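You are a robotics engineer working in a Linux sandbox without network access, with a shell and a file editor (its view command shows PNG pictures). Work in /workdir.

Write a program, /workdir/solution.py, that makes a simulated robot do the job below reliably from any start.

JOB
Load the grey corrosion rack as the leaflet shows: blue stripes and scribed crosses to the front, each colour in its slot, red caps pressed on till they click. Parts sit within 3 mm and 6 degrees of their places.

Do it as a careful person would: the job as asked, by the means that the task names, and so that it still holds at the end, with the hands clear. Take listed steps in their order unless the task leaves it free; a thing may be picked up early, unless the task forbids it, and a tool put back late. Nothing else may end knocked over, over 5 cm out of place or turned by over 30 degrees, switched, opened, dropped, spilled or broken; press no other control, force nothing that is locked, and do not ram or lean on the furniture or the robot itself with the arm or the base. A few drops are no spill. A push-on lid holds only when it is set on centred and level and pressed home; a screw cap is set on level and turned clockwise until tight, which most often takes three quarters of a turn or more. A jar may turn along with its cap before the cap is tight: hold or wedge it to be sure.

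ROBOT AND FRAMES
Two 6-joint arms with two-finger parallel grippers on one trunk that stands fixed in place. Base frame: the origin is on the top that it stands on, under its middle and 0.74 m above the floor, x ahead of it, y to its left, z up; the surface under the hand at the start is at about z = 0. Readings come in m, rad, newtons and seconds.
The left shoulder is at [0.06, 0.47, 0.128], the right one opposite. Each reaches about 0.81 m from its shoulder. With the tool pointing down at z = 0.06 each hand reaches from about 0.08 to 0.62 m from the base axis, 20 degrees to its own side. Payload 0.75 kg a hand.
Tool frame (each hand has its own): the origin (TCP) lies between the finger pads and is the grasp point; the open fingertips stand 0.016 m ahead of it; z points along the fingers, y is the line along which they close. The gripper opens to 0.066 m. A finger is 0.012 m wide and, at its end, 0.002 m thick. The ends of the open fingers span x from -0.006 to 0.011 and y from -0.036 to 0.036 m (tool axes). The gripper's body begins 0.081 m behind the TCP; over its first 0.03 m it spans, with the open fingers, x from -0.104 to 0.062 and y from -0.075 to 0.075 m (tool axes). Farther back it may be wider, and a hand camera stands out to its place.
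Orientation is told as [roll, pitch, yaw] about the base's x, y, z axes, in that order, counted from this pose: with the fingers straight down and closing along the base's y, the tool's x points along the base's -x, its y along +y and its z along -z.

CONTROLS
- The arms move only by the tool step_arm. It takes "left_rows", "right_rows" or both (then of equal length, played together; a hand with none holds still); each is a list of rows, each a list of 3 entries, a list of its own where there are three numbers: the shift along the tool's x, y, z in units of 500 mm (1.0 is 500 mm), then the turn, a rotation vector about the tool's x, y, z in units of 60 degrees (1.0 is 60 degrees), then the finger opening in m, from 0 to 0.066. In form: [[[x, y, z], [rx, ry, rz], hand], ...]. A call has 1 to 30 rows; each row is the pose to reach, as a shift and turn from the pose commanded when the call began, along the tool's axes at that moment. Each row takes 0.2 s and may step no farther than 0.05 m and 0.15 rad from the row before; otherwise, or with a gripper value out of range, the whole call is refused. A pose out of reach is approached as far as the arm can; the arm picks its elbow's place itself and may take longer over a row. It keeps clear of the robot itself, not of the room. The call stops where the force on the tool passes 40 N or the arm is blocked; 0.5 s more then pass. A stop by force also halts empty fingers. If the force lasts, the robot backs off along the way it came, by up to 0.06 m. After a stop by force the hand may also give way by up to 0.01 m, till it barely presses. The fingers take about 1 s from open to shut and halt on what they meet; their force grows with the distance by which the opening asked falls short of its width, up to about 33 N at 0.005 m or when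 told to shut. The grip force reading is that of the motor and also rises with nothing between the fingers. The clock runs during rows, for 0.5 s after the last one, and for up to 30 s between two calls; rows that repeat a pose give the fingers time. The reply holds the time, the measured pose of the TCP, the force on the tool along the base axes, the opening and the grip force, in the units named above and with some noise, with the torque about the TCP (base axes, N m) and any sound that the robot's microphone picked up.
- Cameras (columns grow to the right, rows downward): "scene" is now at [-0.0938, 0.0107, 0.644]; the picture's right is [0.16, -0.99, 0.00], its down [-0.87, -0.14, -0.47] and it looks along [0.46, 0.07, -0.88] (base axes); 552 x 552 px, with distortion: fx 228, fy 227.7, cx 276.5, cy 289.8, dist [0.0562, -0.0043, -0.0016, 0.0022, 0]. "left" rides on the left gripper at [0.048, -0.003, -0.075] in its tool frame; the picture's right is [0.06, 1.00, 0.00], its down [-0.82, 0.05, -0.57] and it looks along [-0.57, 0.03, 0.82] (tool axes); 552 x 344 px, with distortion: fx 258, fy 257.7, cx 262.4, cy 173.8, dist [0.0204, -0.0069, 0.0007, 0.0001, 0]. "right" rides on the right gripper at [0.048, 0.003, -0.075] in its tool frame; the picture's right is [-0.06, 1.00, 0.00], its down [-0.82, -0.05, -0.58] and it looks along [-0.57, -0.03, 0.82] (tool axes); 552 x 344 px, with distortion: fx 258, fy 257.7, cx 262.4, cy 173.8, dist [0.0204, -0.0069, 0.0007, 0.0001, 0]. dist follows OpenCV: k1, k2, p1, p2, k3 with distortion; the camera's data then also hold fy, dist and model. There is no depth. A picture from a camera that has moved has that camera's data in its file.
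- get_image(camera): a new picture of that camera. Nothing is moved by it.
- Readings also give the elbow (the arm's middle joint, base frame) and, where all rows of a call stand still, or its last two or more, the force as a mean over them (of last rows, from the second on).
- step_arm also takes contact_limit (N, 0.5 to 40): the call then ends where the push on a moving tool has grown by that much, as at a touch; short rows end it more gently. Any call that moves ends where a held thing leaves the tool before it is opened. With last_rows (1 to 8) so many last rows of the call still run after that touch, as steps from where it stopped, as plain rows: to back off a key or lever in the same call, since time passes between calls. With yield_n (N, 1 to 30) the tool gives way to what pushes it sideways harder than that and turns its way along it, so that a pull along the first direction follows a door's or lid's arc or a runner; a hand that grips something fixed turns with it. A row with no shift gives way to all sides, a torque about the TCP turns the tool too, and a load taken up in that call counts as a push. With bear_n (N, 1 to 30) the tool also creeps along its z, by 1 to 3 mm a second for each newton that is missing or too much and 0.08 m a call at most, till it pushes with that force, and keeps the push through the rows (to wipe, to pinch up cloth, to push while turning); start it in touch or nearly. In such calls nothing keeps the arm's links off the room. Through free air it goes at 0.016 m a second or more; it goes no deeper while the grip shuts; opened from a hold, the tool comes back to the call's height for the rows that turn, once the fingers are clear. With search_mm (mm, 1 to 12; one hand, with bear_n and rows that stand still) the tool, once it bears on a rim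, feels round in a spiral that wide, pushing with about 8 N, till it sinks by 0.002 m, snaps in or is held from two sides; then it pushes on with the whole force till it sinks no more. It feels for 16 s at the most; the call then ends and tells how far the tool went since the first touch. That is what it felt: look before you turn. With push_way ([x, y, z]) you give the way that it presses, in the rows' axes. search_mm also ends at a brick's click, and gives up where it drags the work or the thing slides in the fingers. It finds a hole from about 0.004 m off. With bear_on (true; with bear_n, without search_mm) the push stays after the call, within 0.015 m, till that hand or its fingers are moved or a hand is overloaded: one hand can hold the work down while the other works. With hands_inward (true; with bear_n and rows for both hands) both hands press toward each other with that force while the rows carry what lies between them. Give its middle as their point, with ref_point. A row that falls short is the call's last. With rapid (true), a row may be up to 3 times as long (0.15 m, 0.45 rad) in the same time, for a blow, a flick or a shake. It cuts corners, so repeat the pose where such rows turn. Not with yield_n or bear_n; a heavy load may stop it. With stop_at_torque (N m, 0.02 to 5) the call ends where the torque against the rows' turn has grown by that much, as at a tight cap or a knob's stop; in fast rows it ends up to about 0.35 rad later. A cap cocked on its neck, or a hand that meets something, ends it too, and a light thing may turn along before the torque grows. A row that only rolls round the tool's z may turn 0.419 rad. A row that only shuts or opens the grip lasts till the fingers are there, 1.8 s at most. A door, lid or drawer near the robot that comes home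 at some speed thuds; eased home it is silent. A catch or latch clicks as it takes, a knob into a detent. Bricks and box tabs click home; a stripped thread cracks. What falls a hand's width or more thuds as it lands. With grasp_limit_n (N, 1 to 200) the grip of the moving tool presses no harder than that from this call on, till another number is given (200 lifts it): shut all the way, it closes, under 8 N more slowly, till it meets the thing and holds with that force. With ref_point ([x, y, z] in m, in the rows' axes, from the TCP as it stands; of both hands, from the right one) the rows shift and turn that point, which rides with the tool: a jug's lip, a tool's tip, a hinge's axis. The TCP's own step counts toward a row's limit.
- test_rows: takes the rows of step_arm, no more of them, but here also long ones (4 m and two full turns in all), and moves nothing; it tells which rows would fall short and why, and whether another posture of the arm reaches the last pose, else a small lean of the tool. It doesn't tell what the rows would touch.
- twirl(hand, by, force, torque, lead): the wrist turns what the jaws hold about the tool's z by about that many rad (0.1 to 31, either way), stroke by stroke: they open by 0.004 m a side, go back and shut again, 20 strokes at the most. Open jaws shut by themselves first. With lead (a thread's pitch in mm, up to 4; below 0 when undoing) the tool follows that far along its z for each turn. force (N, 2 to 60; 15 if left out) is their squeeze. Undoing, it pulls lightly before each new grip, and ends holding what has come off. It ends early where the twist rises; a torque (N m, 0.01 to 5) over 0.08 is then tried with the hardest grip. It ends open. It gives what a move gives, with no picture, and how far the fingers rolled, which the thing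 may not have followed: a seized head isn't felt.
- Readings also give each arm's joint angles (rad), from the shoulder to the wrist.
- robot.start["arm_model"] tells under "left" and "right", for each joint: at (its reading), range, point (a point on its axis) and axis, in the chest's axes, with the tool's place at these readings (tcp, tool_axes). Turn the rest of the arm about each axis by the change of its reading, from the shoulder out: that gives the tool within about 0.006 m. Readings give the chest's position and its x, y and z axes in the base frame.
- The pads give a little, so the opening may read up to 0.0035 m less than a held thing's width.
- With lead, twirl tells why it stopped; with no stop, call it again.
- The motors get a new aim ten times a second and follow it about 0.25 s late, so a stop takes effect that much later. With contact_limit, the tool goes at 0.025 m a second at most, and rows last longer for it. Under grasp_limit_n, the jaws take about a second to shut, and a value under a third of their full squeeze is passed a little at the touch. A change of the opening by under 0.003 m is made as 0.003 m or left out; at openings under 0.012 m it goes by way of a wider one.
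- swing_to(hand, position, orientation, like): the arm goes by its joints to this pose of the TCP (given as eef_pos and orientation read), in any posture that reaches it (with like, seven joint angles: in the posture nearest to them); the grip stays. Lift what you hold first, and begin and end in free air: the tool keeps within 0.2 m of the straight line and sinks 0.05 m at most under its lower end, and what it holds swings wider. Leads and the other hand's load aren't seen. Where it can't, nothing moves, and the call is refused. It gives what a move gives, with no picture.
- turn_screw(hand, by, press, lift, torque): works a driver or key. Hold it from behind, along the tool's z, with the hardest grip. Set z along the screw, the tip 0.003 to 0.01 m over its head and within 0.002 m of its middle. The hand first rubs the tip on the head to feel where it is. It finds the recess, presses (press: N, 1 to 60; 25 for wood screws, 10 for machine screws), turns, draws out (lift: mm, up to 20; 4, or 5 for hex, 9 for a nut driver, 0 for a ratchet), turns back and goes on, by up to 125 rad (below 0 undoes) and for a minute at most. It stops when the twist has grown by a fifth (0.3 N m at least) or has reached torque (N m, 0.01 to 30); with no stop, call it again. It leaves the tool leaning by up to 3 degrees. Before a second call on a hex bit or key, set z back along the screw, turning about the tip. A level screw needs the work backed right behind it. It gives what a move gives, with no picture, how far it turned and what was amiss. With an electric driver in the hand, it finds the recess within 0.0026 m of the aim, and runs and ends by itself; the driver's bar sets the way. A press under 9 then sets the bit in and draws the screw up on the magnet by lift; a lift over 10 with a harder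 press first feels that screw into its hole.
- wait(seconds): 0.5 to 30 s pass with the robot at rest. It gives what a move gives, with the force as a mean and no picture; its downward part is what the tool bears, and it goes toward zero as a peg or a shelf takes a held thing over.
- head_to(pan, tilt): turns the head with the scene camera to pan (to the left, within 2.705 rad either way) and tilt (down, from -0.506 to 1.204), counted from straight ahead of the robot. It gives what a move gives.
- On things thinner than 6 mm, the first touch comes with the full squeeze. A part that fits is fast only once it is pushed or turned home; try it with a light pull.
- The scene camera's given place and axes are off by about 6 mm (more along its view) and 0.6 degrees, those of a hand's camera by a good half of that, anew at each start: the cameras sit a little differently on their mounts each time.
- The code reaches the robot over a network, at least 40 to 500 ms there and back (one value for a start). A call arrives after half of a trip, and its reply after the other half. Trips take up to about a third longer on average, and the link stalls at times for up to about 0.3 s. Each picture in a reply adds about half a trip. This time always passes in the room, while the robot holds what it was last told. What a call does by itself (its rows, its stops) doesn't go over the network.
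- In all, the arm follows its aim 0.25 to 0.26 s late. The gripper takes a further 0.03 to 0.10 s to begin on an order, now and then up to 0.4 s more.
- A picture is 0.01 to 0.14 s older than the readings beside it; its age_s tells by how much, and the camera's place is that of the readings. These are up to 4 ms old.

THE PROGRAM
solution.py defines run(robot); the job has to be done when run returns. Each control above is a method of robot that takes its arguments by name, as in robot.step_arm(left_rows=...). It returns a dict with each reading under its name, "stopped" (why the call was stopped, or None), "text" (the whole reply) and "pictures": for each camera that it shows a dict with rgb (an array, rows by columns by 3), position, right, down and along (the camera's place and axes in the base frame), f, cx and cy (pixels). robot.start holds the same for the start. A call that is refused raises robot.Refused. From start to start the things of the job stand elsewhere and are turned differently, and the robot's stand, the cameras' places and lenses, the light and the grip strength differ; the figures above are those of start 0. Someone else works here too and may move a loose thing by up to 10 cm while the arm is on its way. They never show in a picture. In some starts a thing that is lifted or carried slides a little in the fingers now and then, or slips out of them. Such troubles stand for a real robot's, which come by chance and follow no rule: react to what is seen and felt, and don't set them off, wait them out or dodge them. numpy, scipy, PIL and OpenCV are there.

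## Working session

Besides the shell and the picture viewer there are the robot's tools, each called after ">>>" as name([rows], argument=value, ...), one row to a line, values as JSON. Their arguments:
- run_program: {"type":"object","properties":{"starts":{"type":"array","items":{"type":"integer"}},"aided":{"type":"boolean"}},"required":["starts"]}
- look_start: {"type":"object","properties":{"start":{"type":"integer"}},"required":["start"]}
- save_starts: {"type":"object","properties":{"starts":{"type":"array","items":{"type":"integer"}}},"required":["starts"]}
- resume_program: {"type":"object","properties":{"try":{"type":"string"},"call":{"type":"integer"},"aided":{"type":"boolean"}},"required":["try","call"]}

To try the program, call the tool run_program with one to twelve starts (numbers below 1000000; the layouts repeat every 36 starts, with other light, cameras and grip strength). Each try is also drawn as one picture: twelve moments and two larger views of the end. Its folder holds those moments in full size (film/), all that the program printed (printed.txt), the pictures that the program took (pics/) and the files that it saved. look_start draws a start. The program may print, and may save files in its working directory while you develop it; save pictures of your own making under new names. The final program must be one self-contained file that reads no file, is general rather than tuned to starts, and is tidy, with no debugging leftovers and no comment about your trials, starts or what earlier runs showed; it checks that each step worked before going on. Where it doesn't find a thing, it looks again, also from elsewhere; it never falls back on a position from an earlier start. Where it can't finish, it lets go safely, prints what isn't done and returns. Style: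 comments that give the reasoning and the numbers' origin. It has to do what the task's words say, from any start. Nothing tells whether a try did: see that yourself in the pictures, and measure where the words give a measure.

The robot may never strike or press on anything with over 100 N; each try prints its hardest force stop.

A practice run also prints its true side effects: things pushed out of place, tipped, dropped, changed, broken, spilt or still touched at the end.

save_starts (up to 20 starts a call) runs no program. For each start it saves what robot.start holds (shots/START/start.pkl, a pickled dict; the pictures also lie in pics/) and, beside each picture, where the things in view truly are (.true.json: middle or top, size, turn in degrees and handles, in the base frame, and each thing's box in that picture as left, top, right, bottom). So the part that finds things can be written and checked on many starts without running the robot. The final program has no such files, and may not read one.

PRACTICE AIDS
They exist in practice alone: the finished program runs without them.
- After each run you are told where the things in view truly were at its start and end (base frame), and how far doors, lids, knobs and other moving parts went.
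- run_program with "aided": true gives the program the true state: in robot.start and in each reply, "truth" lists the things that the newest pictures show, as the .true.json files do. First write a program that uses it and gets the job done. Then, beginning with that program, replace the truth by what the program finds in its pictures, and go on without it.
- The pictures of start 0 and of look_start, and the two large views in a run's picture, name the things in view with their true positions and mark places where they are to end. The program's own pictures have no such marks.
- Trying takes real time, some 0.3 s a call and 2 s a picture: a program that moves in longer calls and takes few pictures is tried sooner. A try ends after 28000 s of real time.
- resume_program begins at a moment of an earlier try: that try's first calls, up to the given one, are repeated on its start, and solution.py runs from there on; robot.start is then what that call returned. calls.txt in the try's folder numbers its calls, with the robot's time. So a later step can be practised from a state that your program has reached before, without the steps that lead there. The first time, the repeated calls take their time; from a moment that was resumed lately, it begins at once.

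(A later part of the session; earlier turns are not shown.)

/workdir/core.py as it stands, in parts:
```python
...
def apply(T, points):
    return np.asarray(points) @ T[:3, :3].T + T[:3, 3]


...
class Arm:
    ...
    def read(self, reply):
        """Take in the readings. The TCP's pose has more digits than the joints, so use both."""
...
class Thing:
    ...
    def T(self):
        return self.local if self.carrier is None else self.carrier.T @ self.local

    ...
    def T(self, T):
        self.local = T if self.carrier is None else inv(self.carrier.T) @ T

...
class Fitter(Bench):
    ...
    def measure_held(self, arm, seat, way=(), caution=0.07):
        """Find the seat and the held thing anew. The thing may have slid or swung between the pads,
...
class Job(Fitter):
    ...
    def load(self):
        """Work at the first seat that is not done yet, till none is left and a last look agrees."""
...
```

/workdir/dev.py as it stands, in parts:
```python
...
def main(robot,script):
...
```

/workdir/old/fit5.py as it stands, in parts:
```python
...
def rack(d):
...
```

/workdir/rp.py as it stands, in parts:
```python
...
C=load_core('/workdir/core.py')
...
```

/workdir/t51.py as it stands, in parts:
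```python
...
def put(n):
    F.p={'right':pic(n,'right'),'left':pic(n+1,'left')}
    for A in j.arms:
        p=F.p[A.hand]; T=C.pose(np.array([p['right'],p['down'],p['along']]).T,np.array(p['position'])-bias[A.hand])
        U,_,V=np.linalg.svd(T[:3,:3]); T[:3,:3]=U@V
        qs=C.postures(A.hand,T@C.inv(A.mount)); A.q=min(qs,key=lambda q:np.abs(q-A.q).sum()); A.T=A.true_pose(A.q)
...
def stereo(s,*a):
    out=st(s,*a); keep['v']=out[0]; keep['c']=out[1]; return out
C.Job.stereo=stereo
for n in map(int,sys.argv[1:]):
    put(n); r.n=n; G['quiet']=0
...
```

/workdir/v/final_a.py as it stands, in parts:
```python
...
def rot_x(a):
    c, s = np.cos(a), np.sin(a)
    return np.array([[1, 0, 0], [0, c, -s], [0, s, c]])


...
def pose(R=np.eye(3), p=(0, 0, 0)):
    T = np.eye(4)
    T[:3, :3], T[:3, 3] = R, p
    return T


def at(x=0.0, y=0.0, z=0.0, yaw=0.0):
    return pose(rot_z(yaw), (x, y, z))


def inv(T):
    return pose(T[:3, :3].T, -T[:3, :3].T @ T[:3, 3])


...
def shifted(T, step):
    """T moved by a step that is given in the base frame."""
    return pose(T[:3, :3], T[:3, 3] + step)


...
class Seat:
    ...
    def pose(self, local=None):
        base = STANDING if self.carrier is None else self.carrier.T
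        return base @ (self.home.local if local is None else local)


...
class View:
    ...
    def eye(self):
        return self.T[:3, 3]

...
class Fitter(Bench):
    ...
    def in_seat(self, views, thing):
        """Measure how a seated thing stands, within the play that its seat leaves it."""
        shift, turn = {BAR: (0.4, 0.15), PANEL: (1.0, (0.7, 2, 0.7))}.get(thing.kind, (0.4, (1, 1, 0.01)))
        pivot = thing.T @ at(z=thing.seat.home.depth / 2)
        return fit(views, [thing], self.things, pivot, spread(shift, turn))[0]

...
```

View /workdir/v/a.png

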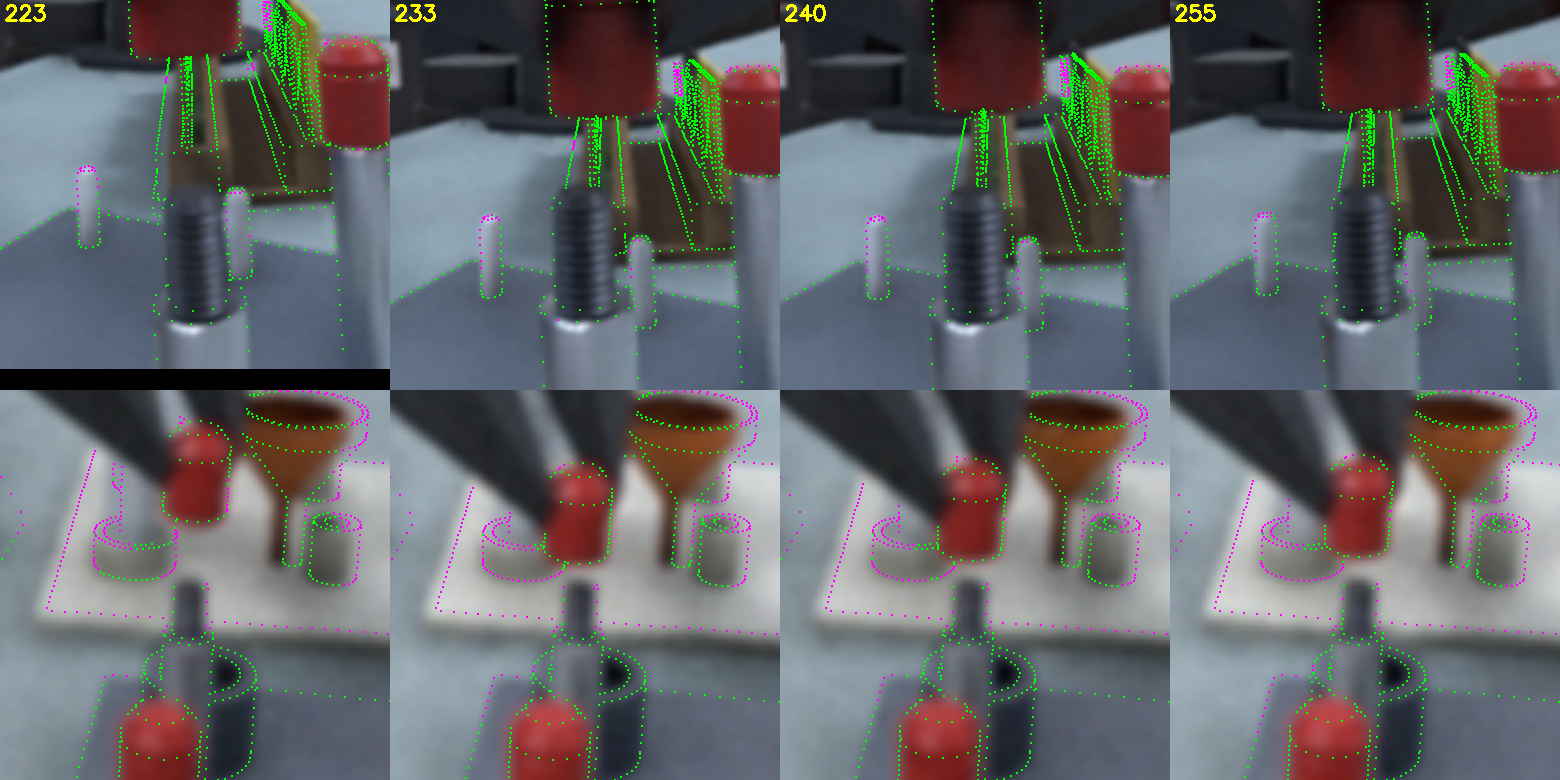

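```bash
cd /workdir && python t51.py 223 233 240 247 255 262 273 281 289 296 304 313 323 331 338 347 355 362 372 380 388 394 400 409 419 428 436 444 450 457 2>&1 | grep " tip " | cut -c1-150; sed -n '/    def line(self/,/    def fingers/p' core.py; sed -n '185,232p' runs/051_start1015/calls.txt | tr '\n' ';'
```

```text
223 tip [ 430.1 -143.5  116.4] cap foot [ 430.2 -143.4  135.1] rod axis [-0.1 -1.1 57.3] cap axis [-0.3  1.1 57.3] corr [-0.2  0.1  0.4 -0.   0.   0. 
233 tip [ 429.9 -143.5  116.4] cap foot [ 431.4 -139.1  126.4] rod axis [-0.1 -1.2 57.3] cap axis [-0.6 -0.1 57.3] corr [-0.2  0.3  0.3 -0.   0.1  0. 
240 tip [ 429.8 -143.5  116.4] cap foot [ 430.5 -138.8  127.2] rod axis [-0.1 -1.  57.3] cap axis [-0.5 -0.4 57.3] corr [-0.2  0.3  0.4 -0.   0.   0. 
247 tip [ 429.7 -143.2  116.5] cap foot [ 431.4 -139.5  127. ] rod axis [-0.2 -0.9 57.3] cap axis [-0.5  0.8 57.3] corr [-0.2  0.3  0.4 -0.   0.   0. 
255 tip [ 429.7 -143.4  116.5] cap foot [ 431.3 -141.   127.4] rod axis [-0.  -1.  57.3] cap axis [-1.5  2.7 57.2] corr [-0.2  0.3  0.3 -0.   0.   0. 
262 tip [ 430.  -143.2  116.5] cap foot [ 432.3 -138.   127.4] rod axis [ 0.1 -0.9 57.3] cap axis [-1.2  1.6 57.3] corr [-0.1  0.3  0.4 -0.   0.   0. 
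273 tip [ 430.1 -143.2  116.4] cap foot [ 430.4 -140.   136.9] rod axis [ 0.2 -0.8 57.3] cap axis [-0.   1.7 57.3] corr [-0.2  0.3  0.3 -0.   0.   0. 
281 tip [ 429.9 -143.2  116.4] cap foot [ 433.7 -137.8  127.8] rod axis [ 0.1 -1.  57.3] cap axis [-1.   1.9 57.3] corr [-0.2  0.2  0.3 -0.   0.   0. 
289 tip [ 429.8 -143.4  116.3] cap foot [ 431.1 -136.8  126.8] rod axis [ 0.2 -1.1 57.3] cap axis [ 0.2 -0.7 57.3] corr [-0.1  0.3  0.3 -0.   0.   0. 
296 tip [ 429.7 -143.3  116.3] cap foot [ 431.4 -134.9  127.7] rod axis [ 0.1 -1.  57.3] cap axis [ 0.7 -0.9 57.3] corr [-0.2  0.2  0.2 -0.   0.   0. 
304 tip [ 429.9 -143.4  116.3] cap foot [ 431.8 -138.   127.2] rod axis [ 0.2 -1.1 57.3] cap axis [ 0.6 -0.5 57.3] corr [-0.1  0.3  0.3 -0.   0.   0. 
313 tip [ 429.9 -143.5  116.2] cap foot [ 433.1 -136.9  128.6] rod axis [ 0.2 -1.1 57.3] cap axis [ 0.7 -0.9 57.3] corr [-0.1  0.2  0.3 -0.   0.   0. 
323 tip [ 430.  -143.1  116.2] cap foot [ 429.1 -139.5  138.1] rod axis [ 0.3 -0.7 57.3] cap axis [ 1.   0.7 57.3] corr [-0.1  0.3  0.3 -0.   0.   0. 
331 tip [ 429.9 -142.9  116.2] cap foot [ 431.5 -136.7  127.3] rod axis [ 0.3 -0.6 57.3] cap axis [ 0.6 -0.9 57.3] corr [-0.1  0.2  0.3 -0.   0.   0. 
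338 tip [ 429.8 -142.9  116.1] cap foot [ 430.7 -137.8  127.7] rod axis [ 0.3 -0.6 57.3] cap axis [ 0.7 -0.4 57.3] corr [-0.1  0.2  0.3 -0.   0.   0. 
347 tip [ 429.9 -143.   116.1] cap foot [ 432.3 -135.3  126.7] rod axis [ 0.2 -0.9 57.3] cap axis [ 1.2 -1.1 57.3] corr [-0.1  0.1  0.3 -0.   0.   0. 
355 tip [ 429.9 -143.1  116.2] cap foot [ 431.1 -138.3  129.2] rod axis [ 0.3 -1.  57.3] cap axis [ 0.9 -1.3 57.3] corr [-0.1  0.3  0.3 -0.   0.  -0. 
362 tip [ 429.9 -143.4  116.1] cap foot [ 432.3 -137.4  127.9] rod axis [ 0.3 -1.2 57.3] cap axis [ 0.2  0.7 57.3] corr [-0.1  0.2  0.2 -0.   0.   0. 
372 tip [ 430.2 -143.4  116.1] cap foot [ 430.2 -138.7  137.5] rod axis [ 0.5 -1.1 57.3] cap axis [ 0.3  1.9 57.3] corr [-0.1  0.1  0.  -0.  -0.   0. 
380 tip [ 430.1 -143.1  116.1] cap foot [ 432.  -136.4  126.6] rod axis [ 0.4 -1.1 57.3] cap axis [-0.3  0.9 57.3] corr [-0.   0.1  0.3 -0.   0.   0. 
388 tip [ 430.4 -143.8  116.3] cap foot [ 431.1 -137.7  127. ] rod axis [ 0.7 -1.5 57.3] cap axis [-0.4  0.6 57.3] corr [-0.   0.2  0.1 -0.   0.   0. 
394 tip [ 430.5 -144.2  116.3] cap foot [ 430.4 -136.9  126.4] rod axis [ 0.9 -1.7 57.3] cap axis [-0.1  0.8 57.3] corr [-0.1  0.2  0.2 -0.   0.   0. 
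400 tip [ 430.2 -144.3  116.4] cap foot [ 431.4 -139.7  127.5] rod axis [ 0.7 -1.9 57.3] cap axis [ 0.2  0.3 57.3] corr [-0.1  0.3  0.2 -0.1 -0.   0. 
409 tip [ 430.2 -144.2  116.5] cap foot [ 432.9 -137.6  126.8] rod axis [ 0.7 -1.8 57.3] cap axis [ 0.5  0.4 57.3] corr [-0.1  0.2  0.3 -0.   0.   0. 
419 tip [ 430.6 -143.5  116.6] cap foot [ 428.5 -140.3  136.9] rod axis [ 1.1 -1.5 57.3] cap axis [ 0.7  1.7 57.3] corr [-0.1  0.2  0.1 -0.  -0.   0. 
428 tip [ 430.2 -143.7  116.7] cap foot [ 432.6 -138.3  127.2] rod axis [ 0.9 -1.6 57.4] cap axis [-1.5  4.4 57.1] corr [-0.1  0.2  0.4 -0.   0.   0.1
436 tip [ 430.  -143.6  117.1] cap foot [ 432.  -138.   129.5] rod axis [ 0.8 -1.5 57.6] cap axis [-0.4  1.3 57.3] corr [-0.1  0.2  0.2 -0.  -0.   0. 
444 tip [ 429.7 -143.1  118.3] cap foot [ 431.5 -135.7  129.1] rod axis [ 0.5 -1.3 58.3] cap axis [-0.5  0.2 57.3] corr [ 0.   0.3  0.2 -0.   0.   0. 
450 tip [ 428.  -143.5  121.3] cap foot [ 432.  -139.2  127.1] rod axis [-0.8 -1.4 60.5] cap axis [-0.6  0.7 57.3] corr [-0.2  0.5  0.2 -0.1 -0.  -0. 
457 tip [ 422.2 -144.5  131.6] cap foot [ 433.1 -137.9  126.8] rod axis [-4.9 -2.1 67.9] cap axis [ 0.1 -0.1 57.3] corr [-0.1  0.2  0.2 -0.  -0.   0. 
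    def line(self, T, step=0.012, point=(0, 0, 0), **options):
        """Straight to T, in steps of at most `step` a row that shorten towards the end.
        Shoulder and elbow jump rather than turn by less than 3 or 4 mrad; so they then stay as
        they are, and the wrist brings `point` (tool axes) over its place instead."""
        x = difference(self.T, T)
        rows = int(max(np.linalg.norm(x[:3]) / step, np.linalg.norm(x[3:]) / 0.08) * 1.4) + 1
        path = [self.q]
        for s in np.arange(1, rows + 1) / rows:
            path.append(self.solve(nudged(self.T, x * (1 - (1 - s) ** 1.4)), path[-1]))
        path = np.array(path[1:])
        still = np.abs(path - self.q).max(0) < (0, 0.003, 0.004, 0, 0, 0)
        if still.any():
            J = jacobian(self.hand, self.q)
            J[:3] += np.cross(J[3:].T, self.T[:3, :3] @ point).T
            J /= np.array([0.3 * MM, 0.3 * MM, 2 * MM, 0.01, 0.01, 0.01])[:, None]
            left_out = (path - self.q)[:, still]
            path[:, ~still] += np.linalg.lstsq(J[:, ~still], J[:, still] @ left_out.T, rcond=0.01)[0].T
            path[:, still] -= left_out
        self.follow(path, **options)

    def settle(self, T, points, tolerance, slack):
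        """Go to T, and again till these points (tool axes) are over their places. A height that
        is within the slack is kept, so that the coarse shoulder need not move once more.
        Returns False if the hand has come down on something; in free air it ends 5 mm high at most."""
        rise = 0.0
        for attempt in range(5):
            self.line(shifted(T, UP * rise), point=np.mean(points, 0), learn=True)
            miss = apply(self.T, points) - apply(T, points)
            if miss[:, 2].mean() > 8 * MM:
                return False
            level = abs(miss[:, 2].mean()) < slack
            if level and np.hypot(*miss.T[:2]).max() < tolerance * (1 + attempt / 4):
                break
            rise = miss[:, 2].mean() * level
        return True

    def glide(self, corners):
        """Through free air, straight in joint space from each of the postures to the next."""
        path = [self.q]
        for a, b in zip([self.q] + corners, corners):
            poses = [forward(self.hand, q) for q in np.linspace(a, b, 6)]
            steps = np.array([difference(*pair) for pair in zip(poses, poses[1:])]).reshape(-1, 2, 3)
            # The lead over friction takes up some of the way that a row may go.
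            rows = int(5 * (np.linalg.norm(steps, axis=2) / (0.038, 0.125)).max()) + 1
            shares = (np.arange(rows + 1) + 0.5) / rows if rows > 2 else np.arange(1, rows + 1) / rows
            path += [a + (b - a) * share for share in shares.clip(0, 1)]
        self.follow(path[1:], rest=False)
        if not self.anchored or np.linalg.norm(self.T[:3, 3] - self.true_pose(path[-1])[:3, 3]) > 0.008:
            self.anchor(self.solve(self.true_pose(path[-1]), self.q))

    def wipe(self, step):
        """Bear down lightly on what lies just below the hand, and then move along this step."""
        path = [self.solve(shifted(self.T, step * share), self.q) for share in np.linspace(-0.3, 1, 28).clip(0)]
        self.send([q - self.lag(q)[0] for q in path], bear_n=6, push_way=list(-self.T[2, :3]))
        self.anchor(self.q)

    def anchor(self, q):
        """Rows count from the pose last commanded, which is unknown at the start and after a stop.
        A swing to a posture close by makes it known. The robot refuses that near the other arm;
        the readings then have to serve till the end of the next glide."""
        aim = q - self.lag(q)[0]
        T = forward(self.hand, aim)
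        try:
            self.command(self.robot.swing_to, aim, hand=self.hand, position=list(T[:3, 3]),
                         orientation=list(Rotation.from_matrix(T[:3, :3] @ FINGERS_DOWN).as_euler("xyz")),
                         like=list(np.insert(aim * JOINT_SIGN[self.hand], 2, 0.0)))
            self.anchored = True
        except Refusal:
            self.aim, self.anchored = self.q - self.lag(self.q)[0], False

    def fingers(self, opening, **options):
    def line(self, a, b):
        a, b = np.array(a, float), np.array(b, float)
        n = max(1, round(np.linalg.norm(b - a) / self.step))
        return self._add(a + (np.arange(n)[:, None] + 0.5) / n * (b - a), [unit(b - a)] * n)

    def rectangle(self, x0, x1, y0, y1, z):
        corners = [(x0, y0, z), (x1, y0, z), (x1, y1, z), (x0, y1, z)]
        for k in range(4):
            self.line(corners[k - 1], corners[k])
        return self

    def ring(self, x, y, z, r):
        a = np.linspace(0, 2 * np.pi, int(np.clip(2.5 * r, 10, 48)), endpoint=False)
        c, s = np.cos(a), np.sin(a)
        return self._add(np.c_[x + r * c, y + r * s, z + 0 * a], np.c_[-s, c, 0 * a])

    def box(self, x0, x1, y0, y1, z0, z1, edges=True):
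        self.boxes.append(np.array([[x0, y0, z0], [x1, y1, z1]]) * MM)
        if edges:
            self.rectangle(x0, x1, y0, y1, z0).rectangle(x0, x1, y0, y1, z1)
            for x in (x0, x1):
                for y in (y0, y1):
                    self.line((x, y, z0), (x, y, z1))
        return self

    def cone(self, x, y, z0, r0, z1, r1=None):
        self.cones.append(np.array([x, y, z0, r0, z1, r0 if r1 is None else r1]) * MM)
        return self

    def socket(self, x, y, z0, z1, outer, inner):
        self.cone(x, y, z0, outer, z1).ring(x, y, z0, outer)
        return self.ring(x, y, z1, outer).ring(x, y, z1, inner)

    def finish(self):
        """Work out the corner points of each solid, and a ball round them all."""
        a = np.linspace(0, 2 * np.pi, 16, endpoint=False)
        self.hulls = [np.array(np.meshgrid(*box.T)).reshape(3, -1).T for box in self.boxes]
        for x, y, z0, r0, z1, r1 in self.cones:
            self.hulls.append(np.vstack([np.c_[x + r * np.cos(a), y + r * np.sin(a), z + 0 * a]
                                         for r, z in ((r0, z0), (r1, z1))]))
        self.corners = np.vstack(self.hulls)
        self.middle = (self.corners.min(0) + self.corners.max(0)) / 2
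        self.radius = np.linalg.norm(self.corners - self.middle, axis=1).max()
        return self

    def surface(self, step):
        """Points spread over the faces, at most `step` apart."""
        spread = lambda a, b: np.linspace(a, b, int(np.ceil(abs(b - a) / step)) + 1)
        found = []
        for low, high in self.boxes:
            grid = np.array(list(product(*map(spread, low, high))))
            found.append(grid[((grid == low) | (grid == high)).any(1)])
        for x, y, z0, r0, z1, r1 in self.cones:
            for z in spread(z0, z1):
                r = np.interp(z, (z0, z1), (r0, r1))
                a = spread(0, 2 * np.pi * r)[1:] / r
                found.append(np.c_[x + r * np.cos(a), y + r * np.sin(a), z + 0 * a])
        return np.vstack(found)

    def edges(self, eye):
        """The fixed edges and the cones' outlines as seen from eye."""
        points, tangents = [self.points], [self.tangents]
        for x, y, z0, r0, z1, r1 in self.cones:
            way = eye[:2] - (x, y)
            cosine = (r0 + (r1 - r0) * (eye[2] - z0) / (z1 - z0)) / (np.hypot(*way) + 1e-9)
            n = round((z1 - z0) / (min(self.step, 3) * MM))
            if abs(cosine) < 1 and n > 0:
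                for a in np.arctan2(way[1], way[0]) + np.arccos(cosine) * np.array([1, -1]):
                    low = np.array([x + r0 * np.cos(a), y + r0 * np.sin(a), z0])
                    high = np.array([x + r1 * np.cos(a), y + r1 * np.sin(a), z1])
                    points.append(low + (np.arange(n)[:, None] + 0.5) / n * (high - low))
                    tangents.append([unit(high - low)] * n)
        return np.vstack(points), np.vstack(tangents)

    def hides(self, points, eye, skin=0.3 * MM):
        """Which points lie behind a solid. The skin lets a solid's own edges show."""
        ray = eye - points
        ray[np.abs(ray) < 1e-9] = 1e-9
        hidden = np.zeros(len(points), bool)
        for low, high in self.boxes:
            a, b = (low + skin - points) / ray, (high - skin - points) / ray
            hidden |= np.minimum(a, b).max(1).clip(0) < np.maximum(a, b).min(1).clip(None, 1)
        for x, y, z0, r0, z1, r1 in self.cones:
            a, b = (z0 + skin - points[:, 2]) / ray[:, 2], (z1 - skin - points[:, 2]) / ray[:, 2]
            t0, t1 = np.minimum(a, b).clip(0), np.maximum(a, b).clip(None, 1)
            slope, off = (r1 - r0) / (z1 - z0), points[:, :2] - (x, y)
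            r, dr = r0 - skin + slope * (points[:, 2] - z0), slope * ray[:, 2]
            A, B = (ray[:, :2] ** 2).sum(1) - dr * dr, (off * ray[:, :2]).sum(1) - r * dr
            t = np.array([t0, t1, np.clip(-B / (A + 1e-15), t0, t1)])
            hidden |= (t0 < t1) & (((A * t + 2 * B) * t).min(0) + (off ** 2).sum(1) < r * r)
        return hidden

    def distance(self, points):
        """Distance of each point from the nearest solid, below 0 inside."""
        beyond = [np.maximum(low - points, points - high) for low, high in self.boxes]
        for x, y, z0, r0, z1, r1 in self.cones:
            z, slope = points[:, 2], (r1 - r0) / (z1 - z0)
            out = np.hypot(points[:, 0] - x, points[:, 1] - y) - r0 - slope * (z.clip(z0, z1) - z0)
            beyond.append(np.stack([out / np.hypot(1, slope), z0 - z, z - z1], 1))
        beyond = np.array(beyond)
        return (np.sqrt((beyond.clip(0) ** 2).sum(2)) + beyond.max(2).clip(None, 0)).min(0)


RACK_TOP, TRAY_TOP = 23, 10
ROD_SEATS = [(70.2, 35), (70.2, -35)]
TUBE_SEATS = [(70.2, 112), (70.2, -112)]
REAR_BAR_X, FRONT_BAR_X, PEG_Y = -5.8, -71.8, 127
SLOT_Y = [90, 30, -30, -90]                                    # from the left, on bars and stand
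TRAY_TUBES = [(82, 48), (82, -48)]
TRAY_FUNNELS = [(-4.3, 48), (-4.3, -48)]
TRAY_RODS = [(-79.6, -25), (-79.6, -74.5)]
STAND_ROWS = [32, -32]


def rack_shape():
    shape = Shape(5).box(-104.8, 104.8, -155, 155, 0, RACK_TOP - 1, edges=False)
    shape.rectangle(-104.8, 104.8, -155, 155, RACK_TOP - 0.8)       # middle of the 2 mm chamfer
    for x in (REAR_BAR_X, FRONT_BAR_X):
        for y in (PEG_Y, -PEG_Y):
            shape.cone(x, y, RACK_TOP, 4, 48.8).cone(x, y, 48.8, 4, 51.8, 2.7)
            shape.ring(x, y, RACK_TOP + 0.3, 4).ring(x, y, 51.8, 2.7)
    for x, y in ROD_SEATS:
        shape.socket(x, y, RACK_TOP + 0.3, 48.7, 11.35, 6.4)
    for x, y in TUBE_SEATS:
        shape.socket(x, y, RACK_TOP + 0.3, 50.8, 17.2, 12.4)
< truncated lines 227-2458 >
...          return self.seats.setdefault((carrier, name), make)

        def far_first(seats, supply):
            return sorted(seats, key=lambda seat: -np.linalg.norm(seat.pose()[:2, 3] - supply.middle[:2]))

        def on(seats, make):
            return [kept(thing, "top", make(thing)) for thing in map(self.occupant, seats) if thing]

        rack = self.rack
        rods = far_first(kept(rack, "rods", [socket(ROD, rack, xy, RACK_TOP, 48.7) for xy in ROD_SEATS]), self.tray)
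        tubes = far_first(kept(rack, "tubes", [socket(TUBE, rack, xy, RACK_TOP, 50.8) for xy in TUBE_SEATS]), self.tray)
        bars = kept(rack, "bars", [socket(BAR, rack, (x, 0), RACK_TOP, 51.8) for x in (REAR_BAR_X, FRONT_BAR_X)])
        steps = {"rods": rods, "caps": on(rods, cap_seat), "tubes": tubes,
                 "funnels": on(tubes, funnel_seat), "bars": bars}
        for (row, colours), bar in zip(ROWS.items(), map(self.occupant, bars)):
            slots = kept(bar, row, [slot(bar, *place) for place in zip(SLOT_Y, colours)]) if bar else []
            steps[f"panels of the {row} row"] = far_first(slots, self.stand)
        return steps

    def all_seats(self):
        return [seat for step in self.steps().values() for seat in step]

    # ---- deciding ----------------------------------------------------------------------------

    def spots(self, thing):
        """Free places on the rack and the table where the thing can rest, the nearest first."""
        kind, room = thing.kind, Room([t for t in self.obstacles() if t is not thing], -1.0)
        # A rod stands too unsteadily, and a panel is hard to take up again once it lies flat.
        rests = [] if kind is PANEL and thing.seat else kind.rests[kind is ROD:]
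        found, clear = [], 0.014
        if overturned(thing):
            # Stood on an edge, a bar falls onto its base or top if it leans by under 54 degrees,
            # and else onto a side. The hand clears the table at up to 57 degrees.
            rolls = (123, -123) if thing.T[2, 2] < -0.7 else [-40 * np.sign(thing.T[2, 0])]
            rests, clear = [rolled(roll) for roll in rolls], 0.03
        for x, y in product(np.arange(0.16, 0.55, 0.04), np.arange(-0.4, 0.41, 0.04)):
            carrier, level = support(self.things, np.array([x, y, 0]))
            for rest, yaw in product(rests, range(0, 360, 45)):
                if yaw == 0 or not kind.turned or rest[2, 2] < 0.9:
                    T = at(x, y, level, yaw * DEG) @ at(*-apply(rest, kind.shape.middle)[:2]) @ rest
                    if room.gap(apply(T, kind.skin) + UP * 0.02 * bool(carrier), clear + MM) > clear and (
                            not carrier or support(self.things, T[:3, 3] + (T[:3, 3] - (x, y, 0)))[0] is carrier):
                        to_rack, to_thing = (np.hypot(*(t.middle[:2] - (x, y))) for t in (self.rack, thing))
                        seat = Seat(kind, carrier, inv(carrier.T) @ T if carrier else T, 0)
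                        found.append((to_rack + 0.3 * to_thing + 0.1 * (rest[2, 2] < 0.9), seat))
        # Mixing the order a little gives a wide choice of places and turns among the first ones.
        costs = [cost for cost, _ in found] + np.random.default_rng(len(thing.failures)).uniform(0, 0.25, len(found))
        return [found[k][1] for k in np.argsort(costs)[:200]]

    def relays(self, thing, later=(), loose=True):
        """Places where the thing can wait for another grasp or the other hand."""
        yield from (seat for seat in (*later, *self.sources) if seat.kind is thing.kind and not self.occupant(seat))
        yield from self.spots(thing) if loose else []

    def choose(self, seat, earlier, later):
        """The next move towards filling the seat."""
        free = [t for t in self.all(seat.kind) if t.seat not in earlier and not self.carries(t)]
        if seat.kind in (CAP, FUNNEL):
            # Pulled off again, a cap or a funnel takes its rod or tube along.
            free, later = [t for t in free if t.seat not in later], []
        free = [t for t in free if t.colour in (seat.colour, "panel")]
        free = [t for t in free if t.seat is seat] or [t for t in free if not t.astray] or free
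        for thing in [self.rack] + [self.stand] * (seat.kind in (BAR, PANEL)) + free:
            if thing.doubt > 2 * MM and not isinstance(thing.carrier, Arm) and not self.inspect(thing):
                self.lose(thing)
                raise Trouble(f"the {thing} is not where it was")
        free = [t for t in free if t.colour == seat.colour]
        held = [arm.held for arm in self.arms if arm.held]
        options = [Moves(self.arms, thing, self.obstacles()) for thing in held or free if thing in free]
        best, limit = None, HARDEST
        for moves in options:
            undoing = DETOUR * (moves.thing.seat in later and self.done(moves.thing.seat))
            plan = moves.plan(seat, limit - undoing)
            if plan:
                best, limit = plan, plan.cost + undoing
        limit = limit if best else 2 * HARDEST
        for moves in options if limit > EASY else ():
            patience = 30       # how many more places are tried once one has been found to work
            for relay in self.relays(moves.thing, later, limit > AWKWARD) if moves.can_take() else ():
                first = moves.plan(relay, limit - DETOUR)
                second = first and moves.plan(seat, limit - DETOUR - first.cost, relay)
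                if second:
                    best, limit = first, first.cost + second.cost + DETOUR
                patience -= bool(best)
                if limit < EASY + DETOUR and best.seat is not seat or not patience:
                    break
        if held:
            return best or self.plan_aside(held[0], later)
        return best or self.plan_clearing(free)

    def plan_aside(self, thing, later=(), away_from=None):
        """A move that gets the thing out of the hand, or out of the way of another; or None."""
        moves, relays = Moves(self.arms, thing, self.obstacles()), list(self.relays(thing, later))
        if away_from:
            relays = [relay for relay in relays if relay.carrier is not self.rack
                      and np.linalg.norm(relay.pose()[:2, 3] - away_from.middle[:2]) > 0.11]
        plans = (moves.plan(relay, limit) for limit in (EASY, AWKWARD, HARDEST) for relay in relays)
        return next(filter(None, plans), None) if moves.can_take() else None

    def plan_clearing(self, things):
        """A move that takes away a part which keeps the hands from one of these things; or None."""
        loose = [t for t in self.things if t.kind in GRIPS and (not t.seat or t.seat in self.sources)]
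        for thing in things:
            for other in sorted(loose, key=lambda t: np.linalg.norm(t.middle - thing.middle)):
                if other is not thing and np.linalg.norm(other.middle - thing.middle) < other.shape.radius + 0.12:
                    rest = [t for t in self.obstacles() if t is not other]
                    plan = Moves(self.arms, thing, rest).can_take() and self.plan_aside(other, away_from=thing)
                    if plan:
                        return plan
        return None

    # ---- doing -------------------------------------------------------------------------------

    def advance(self, seat, earlier, later):
        thing = self.occupant(seat)
        if thing and thing.kind is CAP and not thing.askew:
            return self.press(thing)
        if thing and thing.colour != seat.colour and not any(arm.held for arm in self.arms):
            plan = self.plan_aside(thing)
        else:
            plan = self.choose(seat, earlier, later)
        if not plan:
            full = [arm for arm in self.arms if arm.held]
            return self.set_down(full[0]) if full else self.loosen(seat)
        leaning = thing is plan.thing and plan.seat is seat and thing.kind is FUNNEL and thing.T[2, 2] > 0.9
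        try:
            self.straighten(plan) if leaning else self.carry_out(plan)
        except Trouble:
            plan.thing.failures.append((plan.arm, plan.grasp.local, plan.seat))
            raise

    def loosen(self, seat):
        """No hand can bring any part to this seat, so right a loose one or push it to a better place."""
        loose = [t for t in self.all(seat.kind) if t.colour == seat.colour and not t.seat and not t.astray]
        for thing in loose:
            plan = overturned(thing) and self.plan_aside(thing)
            if plan:
                return self.carry_out(plan)
            # Short shoves come first, and those in a direction that has not been tried yet.
            repeats = lambda step: sum(angle(step, earlier) < 0.3 for earlier in thing.shoved)
            options = [(cost + 30 * np.linalg.norm(step) + 2 * repeats(step), arm, q, step)
                       for cost, arm, q, step in shoves(self.arms, thing, self.obstacles())]
            if options:
                return self.shove(thing, *min(options, key=lambda option: option[0])[1:])
        # It may have been made out wrongly.
        for thing in self.all(seat.kind):
            if thing.colour == seat.colour and (thing in loose or thing.askew):
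                self.drop(thing)
        raise Trouble(f"no hand can bring a {seat.kind.name} to its seat")

    def recover(self):
        """After a mishap: take stock of the hands, and find whatever has gone astray."""
        stopped = self.anchor_arms()
        for arm in self.arms:
            if arm.held:
                arm.fingers(arm.grasp.opening if arm.stops >= CAUGHT else 0.0)
                if arm.stops >= CAUGHT or arm.gap < arm.grasp.grip.width * MM / 4:
                    self.drop(arm.held)
                    arm.held, arm.load = None, 0.0
        if self.lost or stopped:
            self.relocate()

    def review(self):
        """Look over the rack from both sides, in case something was knocked after it went in."""
        corners = apply(self.rack.T, np.array(list(product((-0.08, 0.08), (-0.12, 0.12), [0.09]))))
        self.park()
        for arm in self.arms:
            self.face(arm, corners, (0.3, 0.36), 45, [yaw_of(self.rack.T) - 0.5 * SIDE[arm.hand]])
        views = self.views(self.arms)
        self.tie(views, self.rack)
        # A part that carries others is hidden by them, but is in its place if they are.
        for thing in map(self.occupant, filter(self.done, self.all_seats())):
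            if not self.carries(thing):
                self.verify(thing, views)

    def load(self):
        """Work at the first seat that is not done yet, till none is left and a last look agrees."""
        mishap = False
        while True:
            seats = self.all_seats()
            pending = [seat for seat in seats if not self.done(seat) and self.attempts[seat] < ATTEMPTS]
            seat = pending[0] if pending else None
            self.attempts[seat] += 1
            if self.attempts[seat] > ATTEMPTS:
                raise Trouble("the last look over the rack did not succeed")
            try:
                if mishap or self.lost:
                    self.recover()
                    mishap = False
                elif seat:
                    k = seats.index(seat)
                    self.advance(seat, seats[:k], [s for s in seats[k + 1:] if s.kind is seat.kind])
                else:
                    return self.review()
            except Trouble as trouble:
                print(f"Trying again, as {trouble}.")
                mishap = True

    def begin(self):
        """Survey the bench; if that fails, once more with the head held otherwise."""
        for tilt in (1.0, 1.1, 0.9):
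            try:
                return self.survey(tilt)
            except Trouble as trouble:
                print(f"Looking again, as {trouble}.")
        raise Trouble("the bench could not be surveyed")

    def set_down(self, arm):
        """Lower the held thing onto the nearest free spot of the table: just as it hangs, or else
        with the fingers straight down."""
        thing, room, here = arm.held, self.room(arm), arm.T[:3, 3]
        steps = sorted(product(np.arange(-0.3, 0.31, 0.05), repeat=2), key=np.linalg.norm)
        for tool, (x, y) in product((arm.T, tool_pose(here, heading(here - shoulder(arm.hand)))), steps):
            lowest = min(apply(tool @ thing.local, thing.shape.corners)[:, 2].min(), here[2] - 0.02)
            T = shifted(tool, (x, y, 1 * MM - lowest))
            for q in arm.solutions(shifted(T, UP * (SLIDE[thing.kind] + 5 * MM))):
                if on_table(T[:3, 3]) and room.free(arm, q) and route(arm, q, room):
                    self.travel(arm, q)
                    arm.line(T, 5 * MM)
                    return self.let_go(arm, Seat(thing.kind, None, thing.T, 0), Place(thing.T, 0.0))
        raise Trouble(f"there is no free spot for the {thing}")

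    def leave(self):
        """Put down whatever is still held, and take the hands away."""
        for arm in self.arms:
            for attempt in range(3):
                try:
                    self.anchor_arms()
                    if arm.held:
                        plan = attempt == 0 and self.plan_aside(arm.held)
                        self.carry_out(plan) if plan else self.set_down(arm)
                    self.park(arm)
                    break
                except Trouble as trouble:
                    print(f"While leaving, {trouble}.")

    def report(self):
        if not self.things or not self.sources:
            return print("Not done: the whole job.")
        undone = [name for name, seats in self.steps().items() if len(seats) < 2 or not all(map(self.done, seats))]
        print("Not done: " + ", ".join(undone) + "." if undone else "The rack is loaded.")


def run(robot):
    job = Job(robot)
    try:
        job.begin()
        job.load()
    except Trouble as trouble:
        print(f"Giving up, as {trouble}.")
    job.leave()
    job.report()
185 319.9 s step_arm;186 321.4 s step_arm;187 322.5 s wait;188 322.6 s get_image;189 322.9 s get_image;190 325.2 s step_arm;191 326.6 s step_arm;192 328.0 s step_arm;193 329.5 s step_arm;194 332.1 s step_arm;195 333.9 s step_arm;196 335.1 s wait;197 335.2 s get_image;198 335.4 s get_image;199 337.5 s step_arm;200 338.9 s step_arm;201 341.6 s step_arm;202 343.4 s step_arm;203 344.6 s wait;204 344.7 s get_image;205 344.9 s get_image;206 347.0 s step_arm;207 349.8 s step_arm;208 351.7 s step_arm;209 352.8 s wait;210 352.9 s get_image;211 353.2 s get_image;212 355.3 s step_arm;213 356.7 s step_arm;214 358.1 s step_arm;215 360.8 s step_arm;216 362.6 s step_arm;217 363.7 s wait;218 363.9 s get_image;219 364.1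 s get_image;220 366.2 s step_arm;221 369.0 s step_arm;222 370.8 s step_arm;223 372.0 s wait;224 372.1 s get_image;225 372.3 s get_image;226 374.5 s step_arm;227 375.9 s step_arm;228 377.4 s step_arm;229 378.8 s step_arm;230 381.4 s step_arm;231 383.3 s step_arm;232 384.3 s step_arm;
```

```bash
cd /workdir && cp /tmp/st.pkl v/st1015.pkl && grep -n -A12 "^def inv\|^def nudged\|^def difference\|^def pose" src/p1_geometry.py | head -70; grep -n -A45 "^class Thing" core.py | head -80
cat > solution.py <<'E'
import sys; sys.path[:0]=['/workdir']
import dev, numpy as np
def script(C,robot):
    j,a=dev.load(C,'/workdir/v/st1015.pkl',robot); arm,seat=a
    for A in j.arms: A.read(robot.start)
    for k in range(2):
        j.measure_held(arm,seat); rod=seat.carrier; cap=arm.held
        print('tip',C.apply(rod.T,(0,0,0.094))*1e3,'cap foot',cap.T[:3,3]*1e3,'rod axis',rod.T[:3,2]*57.3,'cap axis',cap.T[:3,2]*57.3, 'q',arm.q.round(3).tolist(),'F',arm.reply['right_ft_force'])
def run(robot): dev.main(robot,script)
E
```

```text
60:def pose(R=np.eye(3), p=(0, 0, 0)):
61-    T = np.eye(4)
62-    T[:3, :3], T[:3, 3] = R, p
63-    return T
64-
65-
66-def at(x=0.0, y=0.0, z=0.0, yaw=0.0):
67-    return pose(rot_z(yaw), (x, y, z))
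68-
69-
70:def inv(T):
71-    return pose(T[:3, :3].T, -T[:3, :3].T @ T[:3, 3])
72-
73-
74-def apply(T, points):
75-    return np.asarray(points) @ T[:3, :3].T + T[:3, 3]
76-
77-
78-def shifted(T, step):
79-    """T moved by a step that is given in the base frame."""
80-    return pose(T[:3, :3], T[:3, 3] + step)
81-
82-
83:def nudged(T, x):
84-    """T moved by x = (shift, rotation vector), both in T's own axes."""
85-    return T @ pose(rot_of(x[3:6]), x[:3])
86-
87-
88:def difference(A, B):
89-    """The x for which nudged(A, x) is B."""
90-    E = inv(A) @ B
91-    return np.r_[E[:3, 3], vector_of(E[:3, :3])]
92-
93-
94-def spread(shift, turn):
95-    """Expected sizes of a difference of poses, given in mm and degrees."""
96-    return np.r_[np.broadcast_to(shift, 3) * MM, np.broadcast_to(turn, 3) * DEG]
97-
98-
99-def exceeds(x, shift, turn):
100-    """Is this difference of poses more than so many mm or degrees?"""
653:class Thing:
654-    """A thing rests on the table, or moves with its carrier: another thing, or an arm."""
655-
656-    def __init__(self, kind, T, carrier=None, colour=None):
657-        self.kind, self.shape, self.colour = kind, kind.shape, colour or kind.colour
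658-        self.carrier, self.local = carrier, T
659-        self.seat = None
660-        self.doubt = 0.0            # how far its place may be off
661-        self.askew = False          # in its seat, but not home
662-        self.clicked = False
663-        self.last_seen = None       # where it was before it went astray
664-        self.haunts = {}            # the seats that it has been in or on its way to, and its pose there
665-        self.failures = []          # arm, grasp and seat of each move of it that went wrong
666-        self.shoved = []            # the steps by which it has been shoved
667-
668-    @property
669-    def T(self):
670-        return self.local if self.carrier is None else self.carrier.T @ self.local
671-
672-    @T.setter
673-    def T(self, T):
674-        self.local = T if self.carrier is None else inv(self.carrier.T) @ T
675-
676-    @property
677-    def middle(self):
678-        return apply(self.T, self.shape.middle)
679-
680-    @property
681-    def astray(self):
682-        return self.middle[0] > NOWHERE[0, 3] / 2
683-
684-    def put(self, T, carrier=None, seat=None):
685-        self.carrier, self.seat, self.askew = carrier, seat, False
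686-        self.T = T
687-        if seat:
688-            self.haunts[seat] = self.local
689-
690-    def off_home(self, T):
691-        """Is T too far from the thing's pose in its seat? The job allows 3 mm and 6 degrees; the
692-        thing cannot truly lie deeper than its seat lets it. Nor can a funnel that is down in its
693-        tube be off centre, though so high above the rack the pictures may put it 3 mm aside."""
694-        shift = inv(self.T)[:3, :3] @ (apply(T, self.shape.middle) - self.middle)
695-        turn = angle(T[:3, 2], self.T[:3, 2]) if self.kind.turned else np.linalg.norm(difference(self.T, T)[3:])
696-        return exceeds(np.r_[shift[:2] * (0.6 if self.kind is FUNNEL else 1), max(shift[2], 0), turn], 2.9, 5.7)
697-
698-    def __str__(self):
```

>>> resume_program(try="051_start1015", call=200)

```text
start 1015: the program ran to its end; ended at 343 s after 6 calls; force stops 0; side effects: ss cap2 is still touched; picture: runs/053_start1015/film.png
truly, at the start (base frame, m): slotted bar middle [0.424, 0.267, 0.011], turned -85.0 degrees; slotted bar middle [0.687, 0.153, 0.011], turned 116.0 degrees; scribed panel middle [0.24, 0.333, 0.051], turned -61.0 degrees; scribed panel middle [0.184, 0.302, 0.051], turned -61.0 degrees; scribed panel middle [0.298, 0.228, 0.051], turned -61.0 degrees; scribed panel middle [0.242, 0.197, 0.051], turned -61.0 degrees; scribed panel middle [0.327, 0.176, 0.051], turned -61.0 degrees; scribed panel middle [0.271, 0.145, 0.051], turned -61.0 degrees; scribed panel middle [0.269, 0.281, 0.051], turned -61.0 degrees; scribed panel middle [0.213, 0.25, 0.051], turned -61.0 degrees; rod sample middle [0.314, -0.457, 0.057], turned -87.0 degrees; measuring tube middle [0.471, -0.377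, 0.06], turned -87.0 degrees; fog funnel middle [0.124, -0.271, 0.036], turned 104.0 degrees; rod sample middle [0.317, -0.507, 0.057], turned -87.0 degrees; measuring tube middle [0.475, -0.473, 0.06], turned -87.0 degrees; fog funnel middle [0.407, -0.391, 0.046], turned -54.0 degrees
truly, at the end (base frame, m): slotted bar middle [0.424, 0.267, 0.011], turned -85.0 degrees; slotted bar middle [0.687, 0.153, 0.011], turned 116.0 degrees; scribed panel middle [0.24, 0.333, 0.051], turned -61.0 degrees; scribed panel middle [0.184, 0.302, 0.051], turned -61.0 degrees; scribed panel middle [0.298, 0.228, 0.051], turned -61.0 degrees; scribed panel middle [0.242, 0.197, 0.051], turned -61.0 degrees; scribed panel middle [0.327, 0.176, 0.051], turned -61.0 degrees; scribed panel middle [0.271, 0.145, 0.051], turned -61.0 degrees; scribed panel middle [0.269, 0.281, 0.051], turned -61.0 degrees; scribed panel middle [0.213, 0.25, 0.051], turned -61.0 degrees; rod sample middle [0.43, -0.14, 0.07], turned -44.0 degrees; measuring tube middle [0.471, -0.377, 0.06], turned -87.0 degrees; fog funnel middle [0.124, -0.271, 0.036], turned 104.0 degrees; rod sample middle [0.43, -0.07, 0.07], turned 15.0 degrees; measuring tube middle [0.475, -0.473, 0.06], turned -87.0 degrees; fog funnel middle [0.407, -0.391, 0.046], turned -54.0 degrees
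tip [ 429.8 -143.   116.5] cap foot [ 430.  -138.7  121.7] rod axis [-0.2 -1.  57.3] cap axis [ 4.2 -7.3 56.7] q [0.354, 0.558, 1.369, 1.056, 1.514, -1.946] F [6.3, 1.9, -0.8]
tip [ 429.8 -143.   116.6] cap foot [ 430.5 -139.9  121.8] rod axis [-0.2 -0.9 57.3] cap axis [ 3.6 -6.  56.9] q [0.354, 0.558, 1.369, 1.056, 1.514, -1.946] F [6.1, 2.0, -1.4]
```

```bash
cd /workdir && cp v/final_a.py solution.py && sed -i 's/^j,a,r=state.*/import os\nr=Replay("runs\/052_start1015",189); j,a=load(C,"v\/st1015.pkl",r); sys.modules["core"]=C; arm,seat=a/' t51.py && python - <<'E'
s=open('t51.py').read()
i=s.index("for n in map(int")
open('t52.py','w').write(s[:i]+'''
G['quiet']=1; G['out']=open('/dev/null','w')
rod=seat.carrier; home=rod.seat.pose(); cap=arm.held; l0=cap.local.copy(); R0=j.rack.T.copy()
for dy in (0,2.5,-2.5):
  for tilt in (-3,-2,-1,0,1,2,3):
    j.rack.T=C.shifted(R0,(0,dy*1e-3,0)); home=rod.seat.pose()
    piv=C.at(*C.apply(home,(0,0,rod.seat.home.depth/2))); rod.T=piv@C.pose(C.rot_x(-tilt*C.DEG))@C.inv(piv)@home; cap.local=l0.copy(); arm.tied=np.eye(4); out=[]
    for n in (223,233,240,247,255):
        put(n); vs,c=j.stereo(arm,seat); sh=j.in_seat(vs,rod); out.append(f'{C.apply(rod.T,(0,0,0.094))[1]*1e3:.1f}/{sh:.2f}')
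    print(dy,tilt,*out,f'rack y {j.rack.T[1,3]*1e3:.1f}')
''')
E
python t52.py 2>&1 | tail -22
```

```text
{'right': array([0.5, 1.3, 1.1]), 'left': array([-0.9,  1.9, -0.1])}
0 -3 -145.2/0.59 -144.5/0.67 -144.4/0.63 -143.9/0.61 -144.1/0.62 rack y -106.1
0 -2 -143.9/0.66 -143.7/0.70 -143.7/0.67 -143.4/0.70 -143.5/0.68 rack y -106.1
0 -1 -143.6/0.67 -143.5/0.72 -143.5/0.68 -143.2/0.69 -143.4/0.68 rack y -106.1
0 0 -142.4/0.61 -143.3/0.73 -143.4/0.68 -143.2/0.68 -143.4/0.68 rack y -106.1
0 1 -140.0/0.56 -140.3/0.62 -139.9/0.57 -139.4/0.59 -138.9/0.55 rack y -106.1
0 2 -139.0/0.56 -139.3/0.60 -139.5/0.55 -139.1/0.59 -138.6/0.52 rack y -106.1
0 3 -136.8/0.54 -136.1/0.55 -136.0/0.50 -135.3/0.48 -136.1/0.48 rack y -106.0
2.5 -3 -145.2/0.59 -144.5/0.67 -144.4/0.62 -143.9/0.62 -144.1/0.62 rack y -106.1
2.5 -2 -143.9/0.66 -143.7/0.71 -143.7/0.67 -143.4/0.70 -143.5/0.68 rack y -106.1
2.5 -1 -143.6/0.67 -143.5/0.72 -143.5/0.68 -143.2/0.69 -143.4/0.68 rack y -106.1
2.5 0 -142.3/0.64 -143.3/0.73 -143.4/0.68 -143.2/0.69 -143.4/0.68 rack y -106.1
2.5 1 -140.0/0.56 -140.3/0.62 -139.9/0.57 -139.4/0.59 -138.8/0.55 rack y -106.1
2.5 2 -138.9/0.56 -139.3/0.60 -139.4/0.55 -139.0/0.60 -138.6/0.53 rack y -106.1
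2.5 3 -136.9/0.53 -136.2/0.56 -136.0/0.50 -135.3/0.47 -136.2/0.48 rack y -106.0
-2.5 -3 -145.2/0.60 -144.4/0.67 -144.4/0.62 -143.9/0.61 -144.1/0.62 rack y -106.1
-2.5 -2 -143.9/0.66 -143.7/0.70 -143.7/0.67 -143.4/0.70 -143.5/0.68 rack y -106.1
-2.5 -1 -143.6/0.67 -143.5/0.72 -143.5/0.68 -143.2/0.69 -143.4/0.68 rack y -106.1
-2.5 0 -142.4/0.63 -143.3/0.73 -143.4/0.68 -143.2/0.69 -143.4/0.68 rack y -106.1
-2.5 1 -140.0/0.56 -140.3/0.62 -139.9/0.57 -139.4/0.59 -138.9/0.55 rack y -106.1
-2.5 2 -138.9/0.56 -139.3/0.60 -139.4/0.55 -139.0/0.59 -138.6/0.51 rack y -106.1
-2.5 3 -136.9/0.54 -136.1/0.56 -136.0/0.50 -135.2/0.48 -136.2/0.47 rack y -106.0
```

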